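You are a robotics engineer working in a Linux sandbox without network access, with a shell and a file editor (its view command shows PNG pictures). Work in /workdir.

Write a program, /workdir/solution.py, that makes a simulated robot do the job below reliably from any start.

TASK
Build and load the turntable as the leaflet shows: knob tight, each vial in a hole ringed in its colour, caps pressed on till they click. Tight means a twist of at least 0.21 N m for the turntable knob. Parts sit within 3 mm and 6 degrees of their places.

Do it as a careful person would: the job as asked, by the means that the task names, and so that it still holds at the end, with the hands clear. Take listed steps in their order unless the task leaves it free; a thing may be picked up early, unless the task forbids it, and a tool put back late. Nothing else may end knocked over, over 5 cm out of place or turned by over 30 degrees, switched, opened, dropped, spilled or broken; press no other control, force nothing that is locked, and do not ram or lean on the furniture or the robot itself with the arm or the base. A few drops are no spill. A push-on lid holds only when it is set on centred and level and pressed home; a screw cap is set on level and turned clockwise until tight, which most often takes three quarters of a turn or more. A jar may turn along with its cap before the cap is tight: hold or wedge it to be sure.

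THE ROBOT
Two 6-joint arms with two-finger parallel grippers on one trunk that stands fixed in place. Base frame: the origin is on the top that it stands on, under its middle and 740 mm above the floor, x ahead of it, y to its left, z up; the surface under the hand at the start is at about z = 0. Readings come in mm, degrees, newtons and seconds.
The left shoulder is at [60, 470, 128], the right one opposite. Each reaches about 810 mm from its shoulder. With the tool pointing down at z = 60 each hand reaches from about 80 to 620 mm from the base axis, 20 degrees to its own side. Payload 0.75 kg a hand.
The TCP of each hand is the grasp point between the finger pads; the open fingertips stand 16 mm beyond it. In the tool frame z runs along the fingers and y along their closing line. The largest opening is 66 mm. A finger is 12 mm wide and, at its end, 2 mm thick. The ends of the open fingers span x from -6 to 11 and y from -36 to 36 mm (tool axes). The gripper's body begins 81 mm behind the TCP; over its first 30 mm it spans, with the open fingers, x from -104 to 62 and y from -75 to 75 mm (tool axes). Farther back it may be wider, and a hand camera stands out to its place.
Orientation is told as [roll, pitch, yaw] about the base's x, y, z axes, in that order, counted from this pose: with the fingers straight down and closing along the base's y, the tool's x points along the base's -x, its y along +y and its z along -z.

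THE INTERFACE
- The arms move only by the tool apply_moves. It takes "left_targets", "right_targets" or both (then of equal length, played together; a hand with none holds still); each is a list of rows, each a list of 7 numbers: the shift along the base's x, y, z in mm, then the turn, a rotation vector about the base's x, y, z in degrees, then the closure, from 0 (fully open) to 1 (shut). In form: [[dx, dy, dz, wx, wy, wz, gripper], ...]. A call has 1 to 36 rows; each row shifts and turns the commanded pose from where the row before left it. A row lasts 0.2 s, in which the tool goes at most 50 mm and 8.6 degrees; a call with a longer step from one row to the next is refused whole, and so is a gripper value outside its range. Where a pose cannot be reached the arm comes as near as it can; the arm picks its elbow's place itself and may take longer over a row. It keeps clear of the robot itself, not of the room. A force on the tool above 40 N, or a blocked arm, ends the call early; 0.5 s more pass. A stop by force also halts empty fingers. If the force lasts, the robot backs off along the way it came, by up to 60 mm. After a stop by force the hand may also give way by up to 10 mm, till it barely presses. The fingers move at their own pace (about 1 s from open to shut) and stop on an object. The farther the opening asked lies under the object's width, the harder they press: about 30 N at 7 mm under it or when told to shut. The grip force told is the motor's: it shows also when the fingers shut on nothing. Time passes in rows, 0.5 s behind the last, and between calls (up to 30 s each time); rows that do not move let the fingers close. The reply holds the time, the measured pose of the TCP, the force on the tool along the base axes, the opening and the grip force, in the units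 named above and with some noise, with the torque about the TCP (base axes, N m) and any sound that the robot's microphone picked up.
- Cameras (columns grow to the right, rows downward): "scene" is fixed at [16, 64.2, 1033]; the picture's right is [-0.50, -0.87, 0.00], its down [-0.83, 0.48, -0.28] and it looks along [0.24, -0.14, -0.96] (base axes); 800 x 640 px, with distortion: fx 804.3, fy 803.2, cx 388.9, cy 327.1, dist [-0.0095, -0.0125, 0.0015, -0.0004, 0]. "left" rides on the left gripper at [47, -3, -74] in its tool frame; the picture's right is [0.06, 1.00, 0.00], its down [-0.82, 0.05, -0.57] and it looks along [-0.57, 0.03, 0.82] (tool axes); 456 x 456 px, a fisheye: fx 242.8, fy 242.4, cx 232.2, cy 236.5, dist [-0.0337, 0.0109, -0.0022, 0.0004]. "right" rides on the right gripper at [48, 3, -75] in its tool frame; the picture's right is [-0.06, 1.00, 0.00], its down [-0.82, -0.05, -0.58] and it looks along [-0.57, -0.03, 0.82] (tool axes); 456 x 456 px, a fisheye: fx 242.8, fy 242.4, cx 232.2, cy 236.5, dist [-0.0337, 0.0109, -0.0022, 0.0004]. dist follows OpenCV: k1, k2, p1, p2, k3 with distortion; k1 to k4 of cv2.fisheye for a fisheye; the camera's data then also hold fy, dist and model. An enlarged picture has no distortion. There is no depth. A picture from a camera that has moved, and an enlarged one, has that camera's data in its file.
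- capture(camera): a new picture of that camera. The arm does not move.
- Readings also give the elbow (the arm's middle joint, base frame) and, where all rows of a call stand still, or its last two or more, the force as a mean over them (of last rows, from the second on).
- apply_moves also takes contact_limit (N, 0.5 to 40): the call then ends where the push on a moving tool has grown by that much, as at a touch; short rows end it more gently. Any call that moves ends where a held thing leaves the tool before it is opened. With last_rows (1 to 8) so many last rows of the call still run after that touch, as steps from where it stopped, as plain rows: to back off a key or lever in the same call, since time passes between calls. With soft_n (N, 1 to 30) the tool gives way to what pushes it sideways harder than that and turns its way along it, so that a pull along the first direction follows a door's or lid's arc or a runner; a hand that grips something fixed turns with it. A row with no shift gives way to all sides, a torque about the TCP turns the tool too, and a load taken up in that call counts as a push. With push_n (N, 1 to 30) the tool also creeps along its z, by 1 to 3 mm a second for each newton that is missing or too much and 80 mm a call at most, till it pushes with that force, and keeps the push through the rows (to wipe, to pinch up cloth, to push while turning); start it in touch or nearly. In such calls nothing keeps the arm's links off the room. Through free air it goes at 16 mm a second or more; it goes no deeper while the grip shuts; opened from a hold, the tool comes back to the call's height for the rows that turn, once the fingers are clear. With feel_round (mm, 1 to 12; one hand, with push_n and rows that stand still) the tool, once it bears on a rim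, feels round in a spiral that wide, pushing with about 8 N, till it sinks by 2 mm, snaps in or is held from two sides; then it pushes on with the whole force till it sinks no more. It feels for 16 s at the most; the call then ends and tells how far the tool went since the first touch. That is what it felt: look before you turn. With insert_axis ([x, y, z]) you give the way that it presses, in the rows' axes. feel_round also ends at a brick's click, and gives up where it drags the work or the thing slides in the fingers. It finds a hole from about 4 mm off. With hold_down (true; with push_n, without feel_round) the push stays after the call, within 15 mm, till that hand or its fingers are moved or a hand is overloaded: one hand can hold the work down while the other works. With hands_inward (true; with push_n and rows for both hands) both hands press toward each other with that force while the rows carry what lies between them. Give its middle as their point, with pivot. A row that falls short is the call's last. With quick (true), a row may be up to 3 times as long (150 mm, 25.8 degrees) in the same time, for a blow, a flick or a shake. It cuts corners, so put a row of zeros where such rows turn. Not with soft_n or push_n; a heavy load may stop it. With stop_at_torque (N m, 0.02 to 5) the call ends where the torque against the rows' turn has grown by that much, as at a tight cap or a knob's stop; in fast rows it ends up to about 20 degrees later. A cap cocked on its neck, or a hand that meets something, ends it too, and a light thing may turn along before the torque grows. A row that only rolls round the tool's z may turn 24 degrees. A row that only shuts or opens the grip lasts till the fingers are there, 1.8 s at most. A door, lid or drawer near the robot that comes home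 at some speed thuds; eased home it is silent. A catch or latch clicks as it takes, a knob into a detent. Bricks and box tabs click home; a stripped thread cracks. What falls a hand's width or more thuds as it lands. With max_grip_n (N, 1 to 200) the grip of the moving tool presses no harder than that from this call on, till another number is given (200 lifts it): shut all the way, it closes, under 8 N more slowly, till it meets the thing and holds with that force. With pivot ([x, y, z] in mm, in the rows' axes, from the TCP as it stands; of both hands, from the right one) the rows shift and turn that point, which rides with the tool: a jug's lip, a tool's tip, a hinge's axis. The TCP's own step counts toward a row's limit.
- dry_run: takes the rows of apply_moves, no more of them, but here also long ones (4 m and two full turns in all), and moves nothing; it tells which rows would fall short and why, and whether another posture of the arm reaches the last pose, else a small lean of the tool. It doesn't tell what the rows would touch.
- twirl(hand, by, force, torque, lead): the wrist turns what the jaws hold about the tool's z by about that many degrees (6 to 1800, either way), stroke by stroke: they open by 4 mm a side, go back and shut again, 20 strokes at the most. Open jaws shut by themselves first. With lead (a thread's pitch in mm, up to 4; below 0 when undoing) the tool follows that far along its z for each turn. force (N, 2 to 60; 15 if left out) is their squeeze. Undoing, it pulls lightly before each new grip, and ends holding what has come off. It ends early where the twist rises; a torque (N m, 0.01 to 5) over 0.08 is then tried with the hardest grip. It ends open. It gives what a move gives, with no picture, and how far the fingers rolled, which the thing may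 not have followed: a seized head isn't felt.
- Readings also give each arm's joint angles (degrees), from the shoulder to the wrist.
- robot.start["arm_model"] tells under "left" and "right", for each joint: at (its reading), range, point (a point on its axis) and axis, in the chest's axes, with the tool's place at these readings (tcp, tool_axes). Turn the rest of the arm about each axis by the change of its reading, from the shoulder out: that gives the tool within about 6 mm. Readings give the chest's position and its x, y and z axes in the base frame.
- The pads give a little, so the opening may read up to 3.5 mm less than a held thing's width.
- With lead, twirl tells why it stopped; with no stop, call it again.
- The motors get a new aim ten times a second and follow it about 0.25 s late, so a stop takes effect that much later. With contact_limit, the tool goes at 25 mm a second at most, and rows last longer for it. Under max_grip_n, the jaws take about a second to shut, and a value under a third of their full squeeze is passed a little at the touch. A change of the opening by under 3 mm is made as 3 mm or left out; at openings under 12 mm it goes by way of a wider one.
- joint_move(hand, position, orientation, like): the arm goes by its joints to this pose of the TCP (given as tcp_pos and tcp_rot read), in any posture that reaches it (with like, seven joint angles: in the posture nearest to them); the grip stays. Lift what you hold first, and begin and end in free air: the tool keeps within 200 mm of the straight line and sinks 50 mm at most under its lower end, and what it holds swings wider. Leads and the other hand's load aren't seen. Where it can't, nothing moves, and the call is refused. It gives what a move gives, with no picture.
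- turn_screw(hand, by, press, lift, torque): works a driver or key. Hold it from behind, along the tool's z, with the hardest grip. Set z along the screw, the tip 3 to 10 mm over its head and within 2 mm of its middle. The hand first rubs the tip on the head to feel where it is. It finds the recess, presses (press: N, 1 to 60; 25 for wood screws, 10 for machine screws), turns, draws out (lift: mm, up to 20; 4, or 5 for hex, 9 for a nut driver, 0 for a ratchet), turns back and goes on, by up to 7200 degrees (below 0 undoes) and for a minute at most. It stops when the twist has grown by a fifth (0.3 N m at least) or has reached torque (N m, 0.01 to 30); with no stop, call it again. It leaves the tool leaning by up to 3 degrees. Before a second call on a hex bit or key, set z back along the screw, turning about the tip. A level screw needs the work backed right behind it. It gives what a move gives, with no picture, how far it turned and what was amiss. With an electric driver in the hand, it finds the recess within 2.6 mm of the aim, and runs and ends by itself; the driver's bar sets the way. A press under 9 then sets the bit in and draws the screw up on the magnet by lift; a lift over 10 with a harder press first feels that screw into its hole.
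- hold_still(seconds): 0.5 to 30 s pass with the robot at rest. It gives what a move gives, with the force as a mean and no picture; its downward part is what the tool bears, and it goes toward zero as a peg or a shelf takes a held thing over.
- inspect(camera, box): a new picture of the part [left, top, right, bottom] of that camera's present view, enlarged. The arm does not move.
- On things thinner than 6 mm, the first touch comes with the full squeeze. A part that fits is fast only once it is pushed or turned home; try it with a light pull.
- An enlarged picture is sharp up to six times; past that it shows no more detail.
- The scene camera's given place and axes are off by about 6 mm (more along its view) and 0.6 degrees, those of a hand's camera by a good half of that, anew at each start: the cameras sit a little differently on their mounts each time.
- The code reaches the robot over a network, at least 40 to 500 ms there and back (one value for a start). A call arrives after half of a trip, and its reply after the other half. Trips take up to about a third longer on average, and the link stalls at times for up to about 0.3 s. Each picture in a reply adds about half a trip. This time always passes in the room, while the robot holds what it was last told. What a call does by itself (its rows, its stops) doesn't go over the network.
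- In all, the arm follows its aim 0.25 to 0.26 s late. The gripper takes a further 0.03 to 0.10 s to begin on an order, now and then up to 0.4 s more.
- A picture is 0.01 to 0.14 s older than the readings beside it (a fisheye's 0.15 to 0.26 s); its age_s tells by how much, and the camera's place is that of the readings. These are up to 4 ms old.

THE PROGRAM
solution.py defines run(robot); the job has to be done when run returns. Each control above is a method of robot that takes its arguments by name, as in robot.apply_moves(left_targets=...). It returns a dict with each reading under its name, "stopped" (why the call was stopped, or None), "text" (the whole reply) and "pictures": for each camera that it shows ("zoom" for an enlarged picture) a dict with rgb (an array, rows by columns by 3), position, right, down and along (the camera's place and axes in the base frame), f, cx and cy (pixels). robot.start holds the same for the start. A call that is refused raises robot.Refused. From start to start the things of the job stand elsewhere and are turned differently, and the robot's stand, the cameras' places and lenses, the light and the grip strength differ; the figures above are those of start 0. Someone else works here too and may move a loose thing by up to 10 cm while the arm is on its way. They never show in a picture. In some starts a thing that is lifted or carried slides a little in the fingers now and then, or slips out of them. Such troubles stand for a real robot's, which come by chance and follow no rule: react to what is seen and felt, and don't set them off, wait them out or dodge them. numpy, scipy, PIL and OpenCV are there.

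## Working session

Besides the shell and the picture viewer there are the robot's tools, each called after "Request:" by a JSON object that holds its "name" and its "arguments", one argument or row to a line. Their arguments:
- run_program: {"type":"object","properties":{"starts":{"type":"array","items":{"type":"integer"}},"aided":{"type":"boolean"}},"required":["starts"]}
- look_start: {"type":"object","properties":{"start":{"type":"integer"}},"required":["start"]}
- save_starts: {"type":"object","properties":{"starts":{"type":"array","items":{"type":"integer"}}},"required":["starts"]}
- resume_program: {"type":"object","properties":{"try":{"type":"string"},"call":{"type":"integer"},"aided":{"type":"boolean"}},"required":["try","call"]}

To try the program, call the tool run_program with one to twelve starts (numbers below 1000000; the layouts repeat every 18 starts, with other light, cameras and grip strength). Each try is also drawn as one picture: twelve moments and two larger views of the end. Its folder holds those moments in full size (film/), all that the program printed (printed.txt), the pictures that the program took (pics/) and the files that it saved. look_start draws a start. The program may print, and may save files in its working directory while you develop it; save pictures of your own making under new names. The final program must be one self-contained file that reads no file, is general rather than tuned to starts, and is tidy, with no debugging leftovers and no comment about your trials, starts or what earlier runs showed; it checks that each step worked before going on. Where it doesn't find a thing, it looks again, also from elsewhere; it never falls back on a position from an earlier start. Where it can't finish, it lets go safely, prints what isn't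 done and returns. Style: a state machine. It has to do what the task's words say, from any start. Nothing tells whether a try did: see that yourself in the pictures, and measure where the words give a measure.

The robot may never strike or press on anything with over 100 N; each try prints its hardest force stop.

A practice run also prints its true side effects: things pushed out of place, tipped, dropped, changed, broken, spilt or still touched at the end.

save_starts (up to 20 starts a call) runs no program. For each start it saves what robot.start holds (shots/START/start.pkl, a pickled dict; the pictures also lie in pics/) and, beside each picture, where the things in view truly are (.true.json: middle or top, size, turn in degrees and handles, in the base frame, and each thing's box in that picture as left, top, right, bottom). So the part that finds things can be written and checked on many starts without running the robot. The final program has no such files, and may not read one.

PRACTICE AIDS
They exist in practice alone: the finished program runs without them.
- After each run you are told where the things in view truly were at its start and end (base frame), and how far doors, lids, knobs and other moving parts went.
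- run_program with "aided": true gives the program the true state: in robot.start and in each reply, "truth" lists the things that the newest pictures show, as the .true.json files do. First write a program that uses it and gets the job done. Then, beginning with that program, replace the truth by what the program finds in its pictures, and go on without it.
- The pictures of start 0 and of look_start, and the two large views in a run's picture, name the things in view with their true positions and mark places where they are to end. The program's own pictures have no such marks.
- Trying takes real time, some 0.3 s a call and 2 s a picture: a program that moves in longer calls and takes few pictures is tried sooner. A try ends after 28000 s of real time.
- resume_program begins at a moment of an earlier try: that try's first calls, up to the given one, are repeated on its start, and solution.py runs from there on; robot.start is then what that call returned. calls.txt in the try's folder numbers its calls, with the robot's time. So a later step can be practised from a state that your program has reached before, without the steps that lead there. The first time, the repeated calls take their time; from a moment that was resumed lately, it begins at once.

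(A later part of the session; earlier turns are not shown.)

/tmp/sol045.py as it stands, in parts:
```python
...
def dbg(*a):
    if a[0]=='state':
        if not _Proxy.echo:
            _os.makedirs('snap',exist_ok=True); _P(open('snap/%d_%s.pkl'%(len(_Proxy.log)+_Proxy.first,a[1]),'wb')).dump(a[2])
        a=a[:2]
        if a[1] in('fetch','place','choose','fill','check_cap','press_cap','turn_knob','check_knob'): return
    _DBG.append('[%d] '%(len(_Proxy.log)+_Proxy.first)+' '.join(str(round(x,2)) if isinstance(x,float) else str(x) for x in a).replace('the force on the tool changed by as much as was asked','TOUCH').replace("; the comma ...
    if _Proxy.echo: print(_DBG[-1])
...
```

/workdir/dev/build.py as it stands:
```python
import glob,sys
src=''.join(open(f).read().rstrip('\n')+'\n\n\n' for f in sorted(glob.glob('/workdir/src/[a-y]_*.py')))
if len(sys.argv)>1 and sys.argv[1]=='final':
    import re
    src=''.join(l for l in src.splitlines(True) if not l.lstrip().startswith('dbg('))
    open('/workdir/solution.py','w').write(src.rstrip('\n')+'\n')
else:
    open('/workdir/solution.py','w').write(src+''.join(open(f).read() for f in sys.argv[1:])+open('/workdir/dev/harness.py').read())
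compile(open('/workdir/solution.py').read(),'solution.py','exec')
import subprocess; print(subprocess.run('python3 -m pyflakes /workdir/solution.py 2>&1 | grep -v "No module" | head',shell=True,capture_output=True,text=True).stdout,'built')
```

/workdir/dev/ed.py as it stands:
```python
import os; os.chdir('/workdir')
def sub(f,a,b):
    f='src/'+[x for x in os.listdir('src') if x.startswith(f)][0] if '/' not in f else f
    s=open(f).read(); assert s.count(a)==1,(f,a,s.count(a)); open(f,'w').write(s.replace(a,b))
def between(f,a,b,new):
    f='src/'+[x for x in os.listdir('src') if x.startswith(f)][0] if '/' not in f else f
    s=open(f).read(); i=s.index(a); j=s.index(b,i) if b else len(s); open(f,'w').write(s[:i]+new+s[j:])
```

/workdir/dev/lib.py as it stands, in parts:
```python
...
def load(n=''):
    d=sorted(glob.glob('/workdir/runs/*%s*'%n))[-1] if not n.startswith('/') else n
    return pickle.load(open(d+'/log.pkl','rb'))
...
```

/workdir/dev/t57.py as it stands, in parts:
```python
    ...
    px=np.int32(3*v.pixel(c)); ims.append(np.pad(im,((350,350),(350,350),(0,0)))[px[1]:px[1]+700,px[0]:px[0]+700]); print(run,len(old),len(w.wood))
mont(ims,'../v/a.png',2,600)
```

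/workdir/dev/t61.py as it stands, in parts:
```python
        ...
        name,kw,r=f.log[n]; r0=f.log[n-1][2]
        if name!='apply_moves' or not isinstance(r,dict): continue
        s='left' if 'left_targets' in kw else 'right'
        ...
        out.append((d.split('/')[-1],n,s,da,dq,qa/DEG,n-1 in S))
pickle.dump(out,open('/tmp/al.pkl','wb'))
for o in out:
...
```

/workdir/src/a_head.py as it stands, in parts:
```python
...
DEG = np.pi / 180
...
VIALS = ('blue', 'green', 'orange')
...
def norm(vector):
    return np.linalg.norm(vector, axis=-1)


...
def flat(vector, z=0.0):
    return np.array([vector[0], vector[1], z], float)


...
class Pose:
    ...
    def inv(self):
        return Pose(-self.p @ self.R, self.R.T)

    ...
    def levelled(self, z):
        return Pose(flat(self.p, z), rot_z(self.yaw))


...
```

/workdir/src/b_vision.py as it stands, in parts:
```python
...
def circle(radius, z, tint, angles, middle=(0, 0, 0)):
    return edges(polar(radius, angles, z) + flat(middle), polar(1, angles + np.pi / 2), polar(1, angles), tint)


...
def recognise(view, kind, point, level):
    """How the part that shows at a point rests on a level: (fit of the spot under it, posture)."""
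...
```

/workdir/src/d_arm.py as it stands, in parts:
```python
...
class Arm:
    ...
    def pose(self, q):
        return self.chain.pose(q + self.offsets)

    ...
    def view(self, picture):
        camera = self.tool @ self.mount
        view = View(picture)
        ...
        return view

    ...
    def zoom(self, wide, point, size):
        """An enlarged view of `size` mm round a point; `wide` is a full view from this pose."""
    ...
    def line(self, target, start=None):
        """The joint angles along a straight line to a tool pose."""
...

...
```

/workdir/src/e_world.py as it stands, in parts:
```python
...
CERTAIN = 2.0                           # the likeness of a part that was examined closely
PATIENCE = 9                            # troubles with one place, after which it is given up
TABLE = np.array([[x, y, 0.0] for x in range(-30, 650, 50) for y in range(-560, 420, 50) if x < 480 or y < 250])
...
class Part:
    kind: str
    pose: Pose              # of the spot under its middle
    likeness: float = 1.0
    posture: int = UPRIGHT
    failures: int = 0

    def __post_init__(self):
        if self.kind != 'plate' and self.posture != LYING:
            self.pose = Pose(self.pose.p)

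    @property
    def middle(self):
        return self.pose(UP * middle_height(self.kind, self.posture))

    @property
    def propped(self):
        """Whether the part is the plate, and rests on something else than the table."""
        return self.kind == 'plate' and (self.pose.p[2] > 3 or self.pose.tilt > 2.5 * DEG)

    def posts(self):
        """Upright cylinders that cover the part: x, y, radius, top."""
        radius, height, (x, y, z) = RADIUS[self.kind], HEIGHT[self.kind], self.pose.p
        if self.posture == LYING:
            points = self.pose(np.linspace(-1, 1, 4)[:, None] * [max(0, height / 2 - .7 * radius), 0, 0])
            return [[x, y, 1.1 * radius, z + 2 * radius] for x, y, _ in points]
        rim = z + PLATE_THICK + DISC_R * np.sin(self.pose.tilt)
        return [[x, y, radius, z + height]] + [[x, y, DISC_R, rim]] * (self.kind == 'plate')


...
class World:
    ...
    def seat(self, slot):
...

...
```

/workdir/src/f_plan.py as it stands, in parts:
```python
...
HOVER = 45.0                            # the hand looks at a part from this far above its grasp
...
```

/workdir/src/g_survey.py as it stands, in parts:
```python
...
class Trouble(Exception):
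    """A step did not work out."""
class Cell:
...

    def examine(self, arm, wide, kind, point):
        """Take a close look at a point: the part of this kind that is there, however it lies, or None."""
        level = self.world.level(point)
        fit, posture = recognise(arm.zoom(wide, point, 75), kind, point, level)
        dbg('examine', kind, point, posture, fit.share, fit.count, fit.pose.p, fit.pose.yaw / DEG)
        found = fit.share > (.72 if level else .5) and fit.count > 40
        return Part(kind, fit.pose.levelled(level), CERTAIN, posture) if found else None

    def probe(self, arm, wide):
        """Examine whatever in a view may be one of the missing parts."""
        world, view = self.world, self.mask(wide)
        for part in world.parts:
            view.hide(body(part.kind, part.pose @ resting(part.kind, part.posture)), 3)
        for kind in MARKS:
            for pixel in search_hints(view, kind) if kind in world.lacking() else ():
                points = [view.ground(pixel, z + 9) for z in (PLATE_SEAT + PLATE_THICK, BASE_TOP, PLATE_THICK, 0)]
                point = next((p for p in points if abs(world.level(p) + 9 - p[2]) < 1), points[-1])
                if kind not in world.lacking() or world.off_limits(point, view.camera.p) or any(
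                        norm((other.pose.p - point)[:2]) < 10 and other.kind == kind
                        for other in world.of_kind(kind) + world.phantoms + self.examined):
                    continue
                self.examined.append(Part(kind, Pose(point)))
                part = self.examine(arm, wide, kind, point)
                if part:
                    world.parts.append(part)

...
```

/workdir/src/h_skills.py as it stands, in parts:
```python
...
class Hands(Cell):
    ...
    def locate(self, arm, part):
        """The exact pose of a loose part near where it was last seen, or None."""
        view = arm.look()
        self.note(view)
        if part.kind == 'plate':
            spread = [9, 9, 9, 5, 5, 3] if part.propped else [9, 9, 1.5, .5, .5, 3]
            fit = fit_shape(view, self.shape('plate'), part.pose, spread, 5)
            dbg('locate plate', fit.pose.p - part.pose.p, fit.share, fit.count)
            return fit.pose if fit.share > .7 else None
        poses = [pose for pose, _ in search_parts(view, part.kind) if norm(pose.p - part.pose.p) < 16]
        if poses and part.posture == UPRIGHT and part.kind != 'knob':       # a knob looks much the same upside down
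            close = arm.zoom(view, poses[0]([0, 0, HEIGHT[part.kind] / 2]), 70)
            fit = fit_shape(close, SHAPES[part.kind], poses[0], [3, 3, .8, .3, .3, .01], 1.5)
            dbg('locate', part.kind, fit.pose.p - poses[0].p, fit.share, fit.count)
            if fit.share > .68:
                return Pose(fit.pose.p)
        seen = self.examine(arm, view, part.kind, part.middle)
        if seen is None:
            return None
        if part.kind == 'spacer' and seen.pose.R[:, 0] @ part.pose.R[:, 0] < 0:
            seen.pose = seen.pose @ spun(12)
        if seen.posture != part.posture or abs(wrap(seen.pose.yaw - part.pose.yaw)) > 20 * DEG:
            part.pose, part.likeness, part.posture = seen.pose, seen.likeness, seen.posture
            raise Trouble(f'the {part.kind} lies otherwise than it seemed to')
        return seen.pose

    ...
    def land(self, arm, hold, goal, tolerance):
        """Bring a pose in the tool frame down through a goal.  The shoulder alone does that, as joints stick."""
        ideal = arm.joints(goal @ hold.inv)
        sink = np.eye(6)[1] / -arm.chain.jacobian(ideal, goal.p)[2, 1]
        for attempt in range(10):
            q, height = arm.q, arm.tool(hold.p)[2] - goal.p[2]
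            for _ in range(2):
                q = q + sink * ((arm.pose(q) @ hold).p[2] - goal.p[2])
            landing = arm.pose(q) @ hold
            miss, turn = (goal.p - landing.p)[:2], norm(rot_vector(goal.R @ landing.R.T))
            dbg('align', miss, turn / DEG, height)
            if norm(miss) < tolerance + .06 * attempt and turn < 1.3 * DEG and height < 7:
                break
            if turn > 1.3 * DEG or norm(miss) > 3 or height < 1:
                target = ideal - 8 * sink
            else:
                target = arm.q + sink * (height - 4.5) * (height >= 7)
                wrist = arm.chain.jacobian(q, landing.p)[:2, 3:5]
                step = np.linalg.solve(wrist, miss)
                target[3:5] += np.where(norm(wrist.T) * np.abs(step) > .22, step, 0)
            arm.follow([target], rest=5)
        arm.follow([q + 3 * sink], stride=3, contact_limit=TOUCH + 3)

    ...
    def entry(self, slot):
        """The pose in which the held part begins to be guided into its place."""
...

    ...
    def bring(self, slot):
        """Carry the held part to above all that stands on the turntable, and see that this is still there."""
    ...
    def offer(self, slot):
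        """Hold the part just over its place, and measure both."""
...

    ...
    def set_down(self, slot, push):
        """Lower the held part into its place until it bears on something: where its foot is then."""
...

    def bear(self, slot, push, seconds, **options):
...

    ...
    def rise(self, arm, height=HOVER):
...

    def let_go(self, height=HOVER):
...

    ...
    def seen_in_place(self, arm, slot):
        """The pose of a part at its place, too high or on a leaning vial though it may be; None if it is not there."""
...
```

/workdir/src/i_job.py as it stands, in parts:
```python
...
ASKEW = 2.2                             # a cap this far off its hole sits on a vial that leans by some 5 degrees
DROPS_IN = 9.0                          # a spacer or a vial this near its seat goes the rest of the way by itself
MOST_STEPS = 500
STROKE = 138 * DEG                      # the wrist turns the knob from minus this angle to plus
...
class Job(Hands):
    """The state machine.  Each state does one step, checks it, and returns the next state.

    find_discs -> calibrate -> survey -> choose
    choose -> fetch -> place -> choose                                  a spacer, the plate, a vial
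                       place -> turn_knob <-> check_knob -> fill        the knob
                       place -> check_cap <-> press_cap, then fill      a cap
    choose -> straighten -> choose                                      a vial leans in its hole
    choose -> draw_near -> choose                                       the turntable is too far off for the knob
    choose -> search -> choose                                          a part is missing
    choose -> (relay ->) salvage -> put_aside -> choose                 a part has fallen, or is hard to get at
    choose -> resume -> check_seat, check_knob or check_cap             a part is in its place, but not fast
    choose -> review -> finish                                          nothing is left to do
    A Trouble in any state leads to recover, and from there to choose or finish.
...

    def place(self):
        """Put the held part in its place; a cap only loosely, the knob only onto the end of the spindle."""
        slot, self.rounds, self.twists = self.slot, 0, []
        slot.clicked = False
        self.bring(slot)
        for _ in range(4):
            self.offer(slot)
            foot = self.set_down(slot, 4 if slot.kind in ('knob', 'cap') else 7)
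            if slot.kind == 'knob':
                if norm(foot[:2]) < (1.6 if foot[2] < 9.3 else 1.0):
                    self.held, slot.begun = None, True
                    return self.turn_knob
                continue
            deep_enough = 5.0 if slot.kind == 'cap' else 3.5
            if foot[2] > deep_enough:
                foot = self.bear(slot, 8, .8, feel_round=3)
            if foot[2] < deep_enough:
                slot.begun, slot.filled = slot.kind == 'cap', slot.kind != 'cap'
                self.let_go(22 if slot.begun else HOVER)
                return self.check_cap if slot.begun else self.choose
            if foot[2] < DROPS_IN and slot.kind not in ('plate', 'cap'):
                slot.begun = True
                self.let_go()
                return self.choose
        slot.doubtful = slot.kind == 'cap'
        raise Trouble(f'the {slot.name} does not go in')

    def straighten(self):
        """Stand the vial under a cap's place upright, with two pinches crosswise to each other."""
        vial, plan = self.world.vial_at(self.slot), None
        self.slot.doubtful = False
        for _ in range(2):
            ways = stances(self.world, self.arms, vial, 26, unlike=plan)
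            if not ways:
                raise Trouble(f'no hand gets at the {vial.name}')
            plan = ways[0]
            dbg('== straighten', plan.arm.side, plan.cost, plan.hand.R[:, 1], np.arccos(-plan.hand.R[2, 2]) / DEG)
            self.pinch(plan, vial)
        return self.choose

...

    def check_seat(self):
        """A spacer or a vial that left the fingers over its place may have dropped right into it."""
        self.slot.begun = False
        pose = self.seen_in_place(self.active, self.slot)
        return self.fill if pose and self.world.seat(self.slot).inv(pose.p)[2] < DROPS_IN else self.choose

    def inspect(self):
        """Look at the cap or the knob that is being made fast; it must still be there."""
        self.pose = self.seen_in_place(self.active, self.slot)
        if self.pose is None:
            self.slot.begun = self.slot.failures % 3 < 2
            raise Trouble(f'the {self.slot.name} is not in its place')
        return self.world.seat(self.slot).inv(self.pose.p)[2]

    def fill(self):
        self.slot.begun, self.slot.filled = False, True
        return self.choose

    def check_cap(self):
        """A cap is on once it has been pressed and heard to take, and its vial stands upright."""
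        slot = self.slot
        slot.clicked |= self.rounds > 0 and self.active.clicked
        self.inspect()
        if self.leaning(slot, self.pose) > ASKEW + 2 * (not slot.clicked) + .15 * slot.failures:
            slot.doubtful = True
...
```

```bash
cd /workdir/dev; sed -i "s/if name!='apply_moves' or not isinstance(r,dict): continue/if name!='apply_moves' or not isinstance(r,dict) or 'left_tcp_pos' not in r0: continue/" t61.py; python3 t61.py; cat > t62.py <<'E'
import pickle,numpy as np
import matplotlib; matplotlib.use('Agg'); import matplotlib.pyplot as P
out=pickle.load(open('/tmp/al.pkl','rb'))
fig,ax=P.subplots(2,2,figsize=(14,11))
for j in (3,4):
    pts={0:[],1:[]}
    for a,b in zip(out,out[1:]):
        if a[0]==b[0] and b[1]==a[1]+1 and abs(b[3][j])>.03 and abs(b[3][[0,2]]).max()<.03 and abs(a[4][j])>.05:
            s=np.sign(b[3][j]); pts[int(s!=np.sign(a[4][j]))].append((b[3][j]*s,b[4][j]*s,s))
    for k in (0,1):
        p=np.array(pts[k]); A=ax[j-3,k]; A.scatter(p[:,0],p[:,1],c=p[:,2],s=8,cmap='coolwarm'); A.plot([0,1.5],[0,1.5],'k'); A.set_xlim(0,1.5); A.set_ylim(-.3,1.5); A.set_title('joint %d reversal %d'%(j,k)); A.grid()
P.tight_layout(); P.savefig('../v/a.png',dpi=90)
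E
python3 t62.py
```

```text
635 right [-0.0  1.9 -0.2  0.8  0.0 -0.0] [ 0.1  0.1  0.2  0.5 -0.3 -0.0]
636 right [ 0.0 -0.0  0.0 -0.7 -0.1  0.0] [-0.0  0.3  0.1 -0.4  0.0 -0.0]
637 right [-0.0 -0.0  0.0  0.5 -0.2 -0.0] [ 0.0  0.0 -0.0  0.3  0.0  0.1]
638 right [ 0.0 -0.0  0.0 -0.5 -0.2  0.0] [-0.0  0.0  0.1  0.0 -0.5 -0.1]
639 right [ 0.0  0.0  0.0 -0.2  0.6  0.0] [-0.0  0.0 -0.0 -0.4  0.3  0.1]
640 right [-0.0  0.0  0.0  0.6 -0.0 -0.0] [0.0 0.0 0.1 0.5 0.3 0.0]
641 right [ 0.0 -0.0 -0.0 -0.6 -0.7  0.0] [ 0.0  0.0 -0.1 -0.5  0.0  0.1]
642 right [-0.0 -0.0 -0.0  0.5 -0.3 -0.0] [-0.0 -0.0  0.0  0.3 -0.9 -0.1]Traceback (most recent call last):
  File "/workdir/dev/t62.py", line 2, in <module>
    import matplotlib; matplotlib.use('Agg'); import matplotlib.pyplot as P
    ^^^^^^^^^^^^^^^^^
ModuleNotFoundError: No module named 'matplotlib'
```

View /workdir/v/a.png

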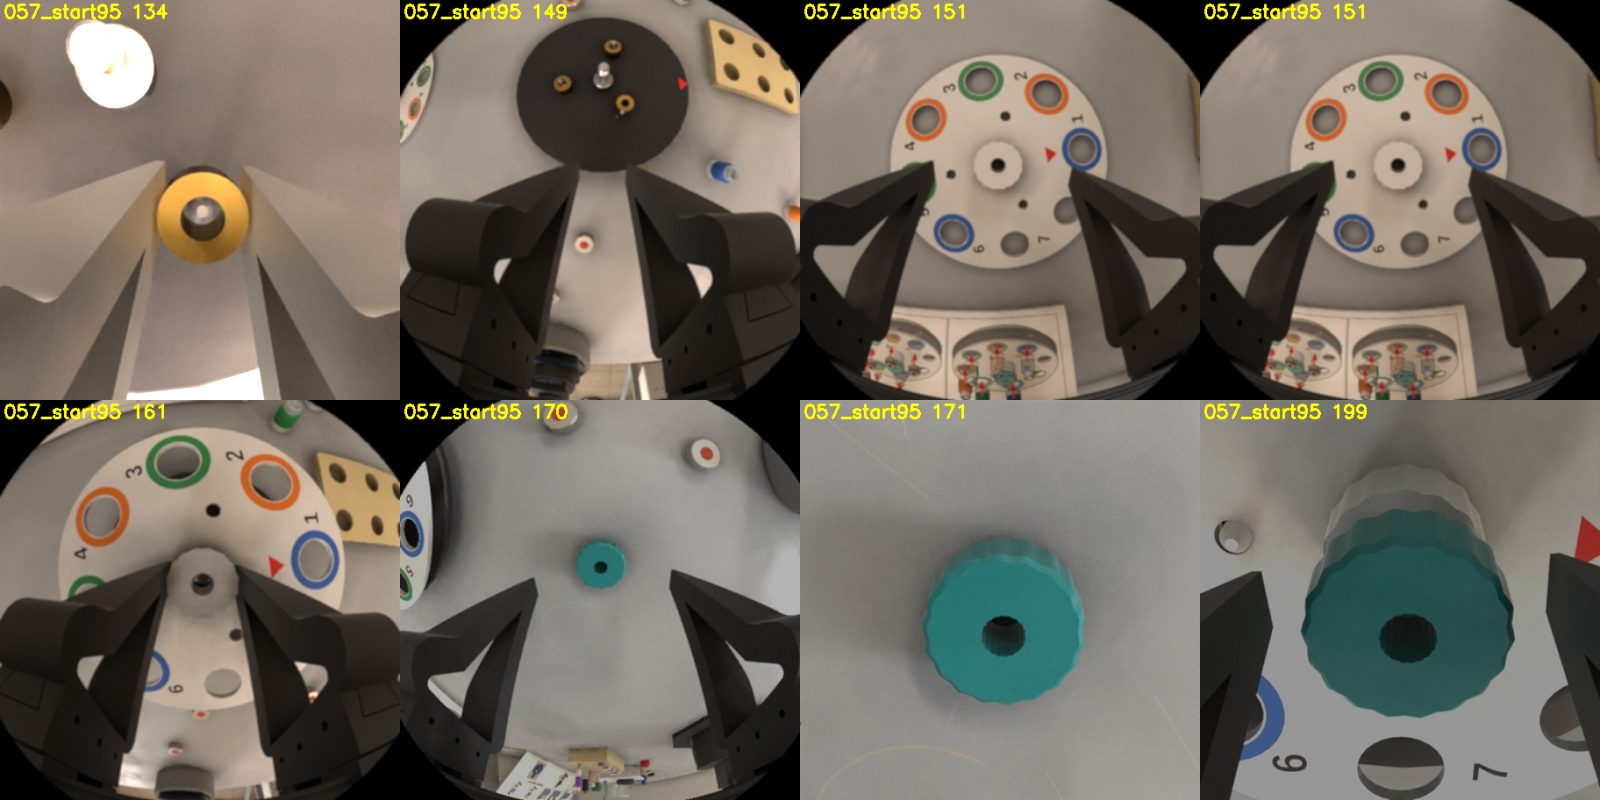

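```bash
cd /workdir/dev; cat > t62.py <<'E'
import pickle,numpy as np,cv2
out=pickle.load(open('/tmp/al.pkl','rb'))
LAG=np.array([[-.08, .26, -.85, -.15, -.17, -.15], [.08, .30, -.1, .2, .17, .17]])
ims=[]
for j in (3,4):
    pts=[];lag=None;prev=None
    for b in out:
        if not(prev and prev[0]==b[0] and b[1]==prev[1]+1): lag=None
        prev=b
        if abs(b[4][j])>.8: lag=LAG[int(b[4][j]>0),j]; continue
        if lag is None: continue
        lead=lag+b[3][j]; pts.append((lead,b[4][j],abs(b[3][1])>.1)); lag=lead-b[4][j]
    im=np.full((700,700,3),255,np.uint8)
    for k in np.arange(-1,1.01,.2):
        c=(200,200,200) if abs(k)>.01 else (0,0,0); u=int(350+k*330); cv2.line(im,(u,0),(u,700),c); cv2.line(im,(0,u),(700,u),c)
    cv2.line(im,(0,700),(700,0),(0,0,0))
    for x,y,s in pts: cv2.circle(im,(int(350+x*330),int(350-y*330)),2,(0,0,255) if s else (255,0,0),-1)
    ims.append(im)
cv2.imwrite('../v/a.png',np.hstack(ims))
E
python3 t62.py
```

```text
(no output)
```

View /workdir/v/a.png

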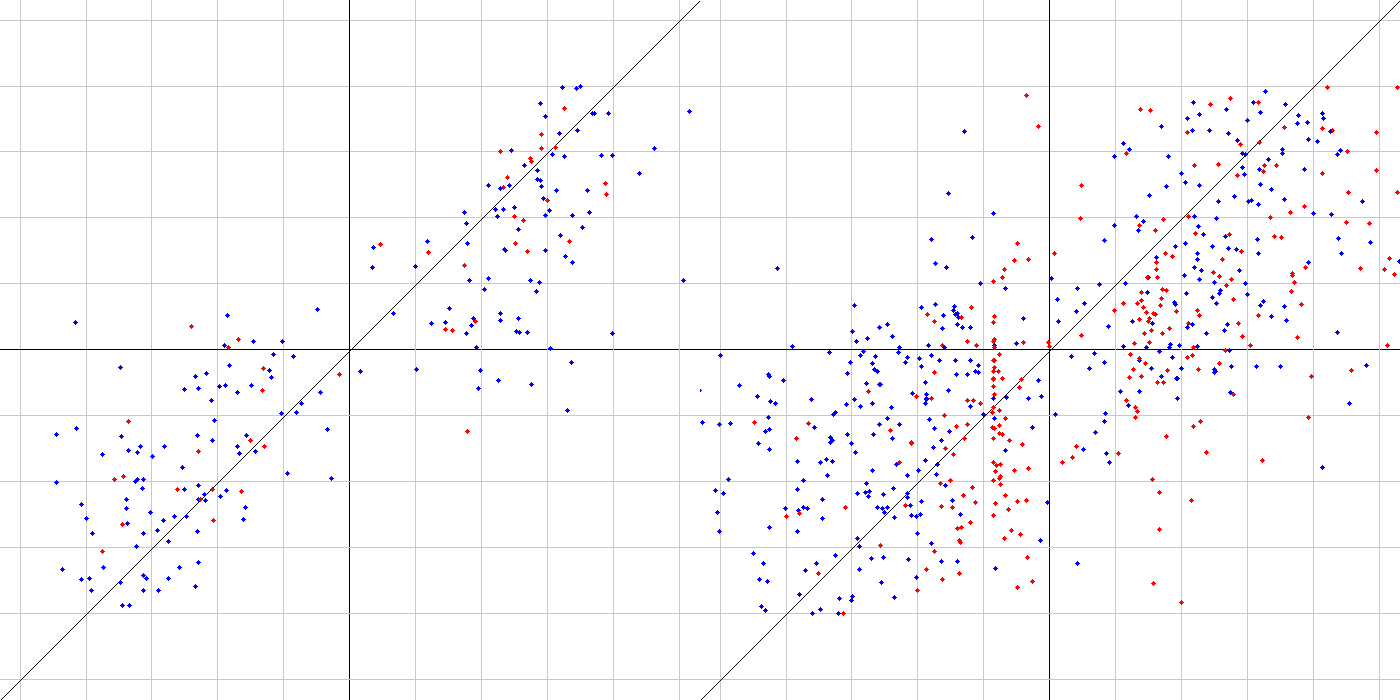

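```bash
cd /workdir; cat src/f_plan.py
```

```text
# ---------------------------------------------------------------- planning

LEANS = np.radians([0, 10, 19, 27, 34, 40, -10, -19])
GRIP_HEIGHT = dict(spacer=10.0, knob=11.0, cap=9.0, plate=12.0, **dict.fromkeys(VIALS, 29.0))
HOVER = 45.0                            # the hand looks at a part from this far above its grasp
LEAVE = 38.0                            # and must be able to rise this far from where it puts one
SPARE = 40.0                            # a turntable is drawn so near that the hand could rise this much more
BRUSH = 15.0                            # what it costs that the hand may brush past something
OPEN, LOOSE = 16.0, 8.0                 # the fingers' opening beyond a part's width, to take it and to leave it


def tool_axes(yaw, lean):
    return rot_z(yaw) @ rot([0, -lean, 0]) @ DOWN


def grasp(kind, lean):
    """The tool's pose in the frame of the part that it holds."""
    axes = tool_axes(0, lean)
    return Pose(UP * GRIP_HEIGHT[kind] - axes @ [0 if kind == 'knob' else 2.5, 0, 10], axes)


def low_grasp(kind, posture, yaw, lean, height):
    """The tool's pose over the spot of a fallen part, the pads at a height along the part."""
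    axes = tool_axes(yaw, lean)
    tool = Pose(resting(kind, posture)(UP * height) - axes @ [2.5, 0, 12], axes)
    return tool.raised(max(0, 1.5 - tool(FINGER)[:, 2].min()))


def turning_grasps(kind, posture):
    """Grasps with which the hand clears the table both before and after a quarter turn of the part."""
    return [low_grasp(kind, posture, yaw * DEG, lean * DEG, GRIP_HEIGHT[kind])
            for yaw, lean in ((0, -40), (0, -35), (180, 50), (180, 55))]


def stance_cost(world, arm, tool, gap, posts, rise, least=1.0):
    """How awkward a tool pose is, with the way up from it; infinite where it will not do."""
    if not (arm.reaches(tool) and arm.reaches(tool.raised(rise))):
        return np.inf
    room = world.clearance([tool.raised(h) for h in np.linspace(0, rise, 4)], hand_balls(gap), posts).min()
    q, cramp = arm.joints(tool), arm.cramp(tool)
    if room < least or cramp > 9:
        return np.inf
    posture = (q[5] / 2) ** 2 + q[3] ** 2 + (max(0, 35 - q[2] / DEG) / 15) ** 2
    return (max(0, 14 - room) / 4) ** 2 + BRUSH * (room < 1) + posture + 2 * cramp


@dataclass
class Plan:
    """One hand's way to take a part."""
    cost: float
    arm: Arm
    hand: Pose                  # the tool, in the frame of the spot under the part
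    width: float                # of the part between the fingers
    posture: int = UPRIGHT      # in which the part is to be put down
    after: Pose = Pose()        # the frame that will then be the spot under it
    play: float = OPEN          # the fingers' opening beyond the width
    least: float = 1.0          # the room that the hand must have; under 0 it may brush past things

    def rate(self, world, spot, posts, rise):
        return stance_cost(world, self.arm, spot @ self.hand, self.width + self.play, posts, rise, self.least)


def best_first(ways):
    return sorted((plan for plan in ways if np.isfinite(plan.cost)), key=lambda plan: plan.cost)


def spun(index):
    return Pose(R=rot_z(around(24)[index]))


def spins(world, arm, goal, hand, gap, posts, rise):
    """The cost of a grasp at a pose, for each of 24 turns about the upright."""
    return np.array([stance_cost(world, arm, goal @ spun(index) @ hand, gap, posts, rise) for index in range(24)])


def plans(world, arms, part, goal, slot=None):
    """The ways to bring an upright part to a goal with one grasp."""
    kind, width, found = part.kind, 2 * RADIUS[part.kind], []
    posts_here, posts_there = world.posts_round(part), world.posts(slot or part)
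    for arm, lean in itertools.product(arms, [0] if slot and kind == 'knob' else LEANS):
        if max(norm((pose.p - arm.chain.shoulder)[:2]) for pose in (part.pose, goal)) > 600 + 200 * abs(lean):
            continue
        hand = grasp(kind, lean)
        take = spins(world, arm, part.pose, hand, width + OPEN, posts_here, HOVER)
        if np.isfinite(take.min()):
            put = spins(world, arm, goal, hand, width + LOOSE, posts_there, HOVER)
            costs = take + (put if slot and kind == 'plate' else put.min()) + (lean / (20 * DEG)) ** 2
            found.append(Plan(costs.min(), arm, spun(costs.argmin()) @ hand, width))
    return best_first(found)


def salvage_plans(world, arms, part):
    """The ways to take a fallen or hemmed-in part: to turn it a quarter toward upright, or just to get it clear."""
    kind, posture, width, posts = part.kind, part.posture, 2 * RADIUS[part.kind], world.posts_round(part)
    after = resting(kind, posture) @ resting(kind, posture - 1).inv
    turns = {UPRIGHT: [], LYING: [0, 12] if kind == 'spacer' else [0], INVERTED: range(24)}[posture]
    grasps = [(0, spun(turn) @ hand, width, posture - 1, spun(turn) @ after)
              for turn in turns for hand in turning_grasps(kind, posture)]
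    for turn, lean in itertools.product(range(0, 24, 6 if posture == LYING else 1), LEANS):
        hand = low_grasp(kind, posture, around(24)[turn], lean, HEIGHT[kind] / 2)
        by_its_ends = posture == LYING and turn % 12
        grasps.append((7 + (lean / (30 * DEG)) ** 2, hand, HEIGHT[kind] if by_its_ends else width, posture, Pose()))
    ways = [Plan(extra + 4 * (play < OPEN), arm, *details, play, -3.5)
            for arm, play, (extra, *details) in itertools.product(arms, (OPEN, LOOSE), grasps)]
    for plan in ways:
        plan.cost += plan.rate(world, part.pose, posts, HOVER)
    return best_first(ways)


def stances(world, arms, slot, play=LOOSE, unlike=None):
    """The ways to get the fingers round a part that stands in its place; if need be, crosswise to another way."""
    found, posts, width = [], world.posts(slot), 2 * RADIUS[slot.kind]
    likeness = 20 * np.sin(around(24) - np.arctan2(*unlike.hand.R[1::-1, 1])) ** 2 if unlike else 0
    for arm, lean in itertools.product(arms, [0] if slot.kind == 'knob' else LEANS):
        hand = grasp(slot.kind, lean)
        costs = spins(world, arm, world.seat(slot), hand, width + play, posts, LEAVE)
        costs += likeness + (lean / (20 * DEG)) ** 2
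        found.append(Plan(costs.min(), arm, spun(costs.argmin()) @ hand, width, play=play))
    return best_first(found)


def within_reach(arm, tool):
    """The pose itself, or the first one toward the shoulder that the arm reaches."""
    inward = -polar(8, arm.heading(tool.p))
    for _ in range(30):
        if arm.reaches(tool, 0):
            break
        tool = tool.shifted(inward)
    return tool


def shortfall(world, arm, spare):
    """The shift of the turntable toward a shoulder that lets the hand work the knob, with height to spare."""
    over = flat(world.base.p, PLATE_SEAT + HUB_TOP + HOVER + spare)
    tool = Pose(over, rot_z(arm.heading(over))) @ grasp('knob', 0)
    return within_reach(arm, tool).p - tool.p


def dragging_plans(world, arms, hub):
    """The ways to draw the turntable into a hand's reach by the plate's hub; short and free ones first."""
    ways = stances(world, arms, hub, OPEN)
    for plan in ways:
        shift = shortfall(world, plan.arm, SPARE)
        room = world.room(world.base.p + np.outer(np.linspace(.25, 1, 4), shift), hub).min() - DISC_R
        plan.cost += plan.rate(world, world.seat(hub).shifted(shift), world.posts(hub), LEAVE)
        plan.cost += norm(shift) / 10 + max(0, 8 - room)
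    return best_first(ways)


def route(world, arm, target, balls):
    """The lowest clear way to a tool pose, as a list of joint angles."""
    start, posts = arm.tool, world.posts()
    ends = world.clearance([start, target], balls, posts)
    best = (-np.inf, None)
    for detour, level in itertools.product((0, 150), (0, 100, 135, 175, 230, 300)):
        corners = [within_reach(arm, tool.raised(max(0, level - tool.p[2]))) for tool in (start, target)]
        middle = [arm.joints(tool) for tool in corners]
        if detour:
            half = arm.pose(np.mean(middle, 0))
            middle.insert(1, arm.joints(half.shifted(-polar(detour, arm.heading(half.p)))))
        path = (arm.line(corners[0])[:-1] + middle + arm.line(target, corners[1])) if level or detour else middle[1:]
        tools = [arm.pose(q) for a, b in zip([arm.q] + path, path)
                 for q in np.linspace(a, b, 2 + int(norm(b - a) / (3 * DEG)))[1:]]
        away = np.array([[norm(tool.p - end.p) for end in (start, target)] for tool in tools])
        needed = np.minimum(22, (ends - 2 + .12 * away).min(1))
        lowest = np.array([(tool(balls[:, :3])[:, 2] - balls[:, 3]).min() for tool in tools])
        spare = np.min([world.clearance(tools, balls, posts) - needed, lowest - np.minimum(25, .2 * away.min(1))])
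        if spare >= 0:
            return path
        best = max(best, (spare, path), key=lambda entry: entry[0])
    return best[1]


def viewpoint(world, arm, point, distance, balls, roll=0.0, lean=0.0, aside=(38.0, 0.0)):
    """A tool pose that shows a point above the fingers, as near the wished roll and lean as can be."""
    posts, options = world.posts(), []
    for turn, tip, further in itertools.product(np.radians(np.arange(-150, 151, 15)), LEANS, (0, 40)):
        cost = ((turn - roll) / (45 * DEG)) ** 2 + ((tip - lean) / (15 * DEG)) ** 2 + further / 30
        options.append((cost, turn, tip, further))
    for _, turn, tip, further in sorted(options):
        axes = tool_axes(arm.heading(point) + turn, tip)
        tool = Pose(point - axes @ [*aside, distance + further], axes)
        if arm.reaches(tool) and arm.cramp(tool) < 1 and world.clearance([tool], balls, posts)[0] > 28:
            return tool
    return None
```

```bash
cd /workdir/dev; cat > /tmp/e.py <<'E'
from ed import *
sub('h_skills',"for attempt in range(10):\n            q, height","for attempt in range(20):\n            q, height")
sub('h_skills',"seen = self.examine(arm, view, part.kind, part.middle)","seen = self.examine(arm, view, part.kind, part.middle, part)")
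between('g_survey',"    def examine(self","    def probe(self",'''    def examine(self, arm, wide, kind, point, known=None):
        """Take a close look at a point: the part of this kind that is there, however it lies, or None.

        Faint edges will do where they agree with a part that is known from another view.
        """
        level = self.world.level(point)
        fit, posture = recognise(arm.zoom(wide, point, 75), kind, point, level)
        dbg('examine', kind, point, posture, fit.share, fit.count, fit.pose.p, fit.pose.yaw / DEG)
        agrees = known and known.posture == posture and norm(fit.pose.p - known.pose.p) < 4
        found = fit.share > (.33 if agrees else .72 if level else .5) and fit.count > 40
        return Part(kind, fit.pose.levelled(level), CERTAIN, posture) if found else None

''')
between('i_job',"    def place(self):","    def straighten(self):",'''    def place(self):
        """Put the held part in its place; a cap only loosely, the knob only onto the end of the spindle."""
        slot, self.rounds, self.twists = self.slot, 0, []
        slot.clicked = False
        self.bring(slot)
        for _ in range(5):
            self.offer(slot)
            foot = self.set_down(slot, 4 if slot.kind in ('knob', 'cap') else 7)
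            if slot.kind == 'knob':
                if norm(foot[:2]) < (1.6 if foot[2] < 9.3 else 1.0):
                    self.held, slot.begun = None, True
                    return self.turn_knob
                continue
            if foot[2] > (5.0 if slot.kind == 'cap' else 3.5) and norm(foot[:2]) < BESIDE:
                foot = self.bear(slot, 8, .8, feel_round=3)
            if foot[2] < DEEP_ENOUGH[slot.kind] and norm(foot[:2]) < BESIDE:
                slot.begun = True
                self.let_go(22 if slot.kind == 'cap' else HOVER)
                return dict(plate=self.fill, cap=self.check_cap).get(slot.kind, self.check_seat)
            self.rise(self.held.arm, self.entry(slot).p[2] + 8 - self.held.place.p[2])
        slot.doubtful = slot.kind == 'cap'
        raise Trouble(f'the {slot.name} does not go in')

''')
between('i_job',"    def check_seat(self):","    def fill(self):",'''    def inspect(self):
        """Look at the part in its place: its height over the seat.  If it doesn't show, look twice from elsewhere."""
        slot = self.slot
        self.pose = self.seen_in_place(self.active, slot)
        if self.pose is None:
            slot.misses += 1
            slot.begun = slot.misses % 3 > 0
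            self.world.last_seen = flat(self.world.seat(slot).p)
            raise Trouble(f'the {slot.name} is not in its place')
        slot.misses = 0
        return self.world.seat(slot).inv(self.pose.p)[2]

    def check_seat(self):
        """A spacer or a vial is done once it is seen in its place."""
        self.inspect()
        return self.fill

''')
sub('i_job',"DROPS_IN = 9.0                          # a spacer or a vial this near its seat goes the rest of the way by itself\n",
"""BESIDE = 6.0                            # a held part this far off to the side has missed its place
# So near its seat a part may be let go; a spacer or a vial goes the rest of the way by itself.
DEEP_ENOUGH = dict(plate=3.5, cap=5.0, spacer=9.0, **dict.fromkeys(VIALS, 9.0))
""")
sub('i_job',"""    choose -> fetch -> place -> choose                                  a spacer, the plate, a vial
""","""    choose -> fetch -> place -> fill -> choose                          the plate
                       place -> check_seat -> fill                      a spacer, a vial
""")
sub('e_world',"    failures: int = 0\n\n    @property\n    def given_up","    misses: int = 0         # looks in a row at which the part did not show\n    failures: int = 0\n\n    @property\n    def given_up")
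sub('e_world',"PATIENCE = 9 ","PATIENCE = 12")
E
PYTHONPATH=. python3 /tmp/e.py; cd ..; python3 dev/build.py; grep -n "DROPS_IN\|PATIENCE" src/*
```

```text
 built
src/e_world.py:5:PATIENCE = 12                           # troubles with one place, after which it is given up
src/e_world.py:66:        return self.failures >= PATIENCE
src/i_job.py:150:        slot.failures += PATIENCE // 2
src/i_job.py:264:            slot.failures += PATIENCE // 2
src/i_job.py:309:            self.slot.failures += PATIENCE // 2
src/i_job.py:356:        if self.troubles > 4 * PATIENCE:
```

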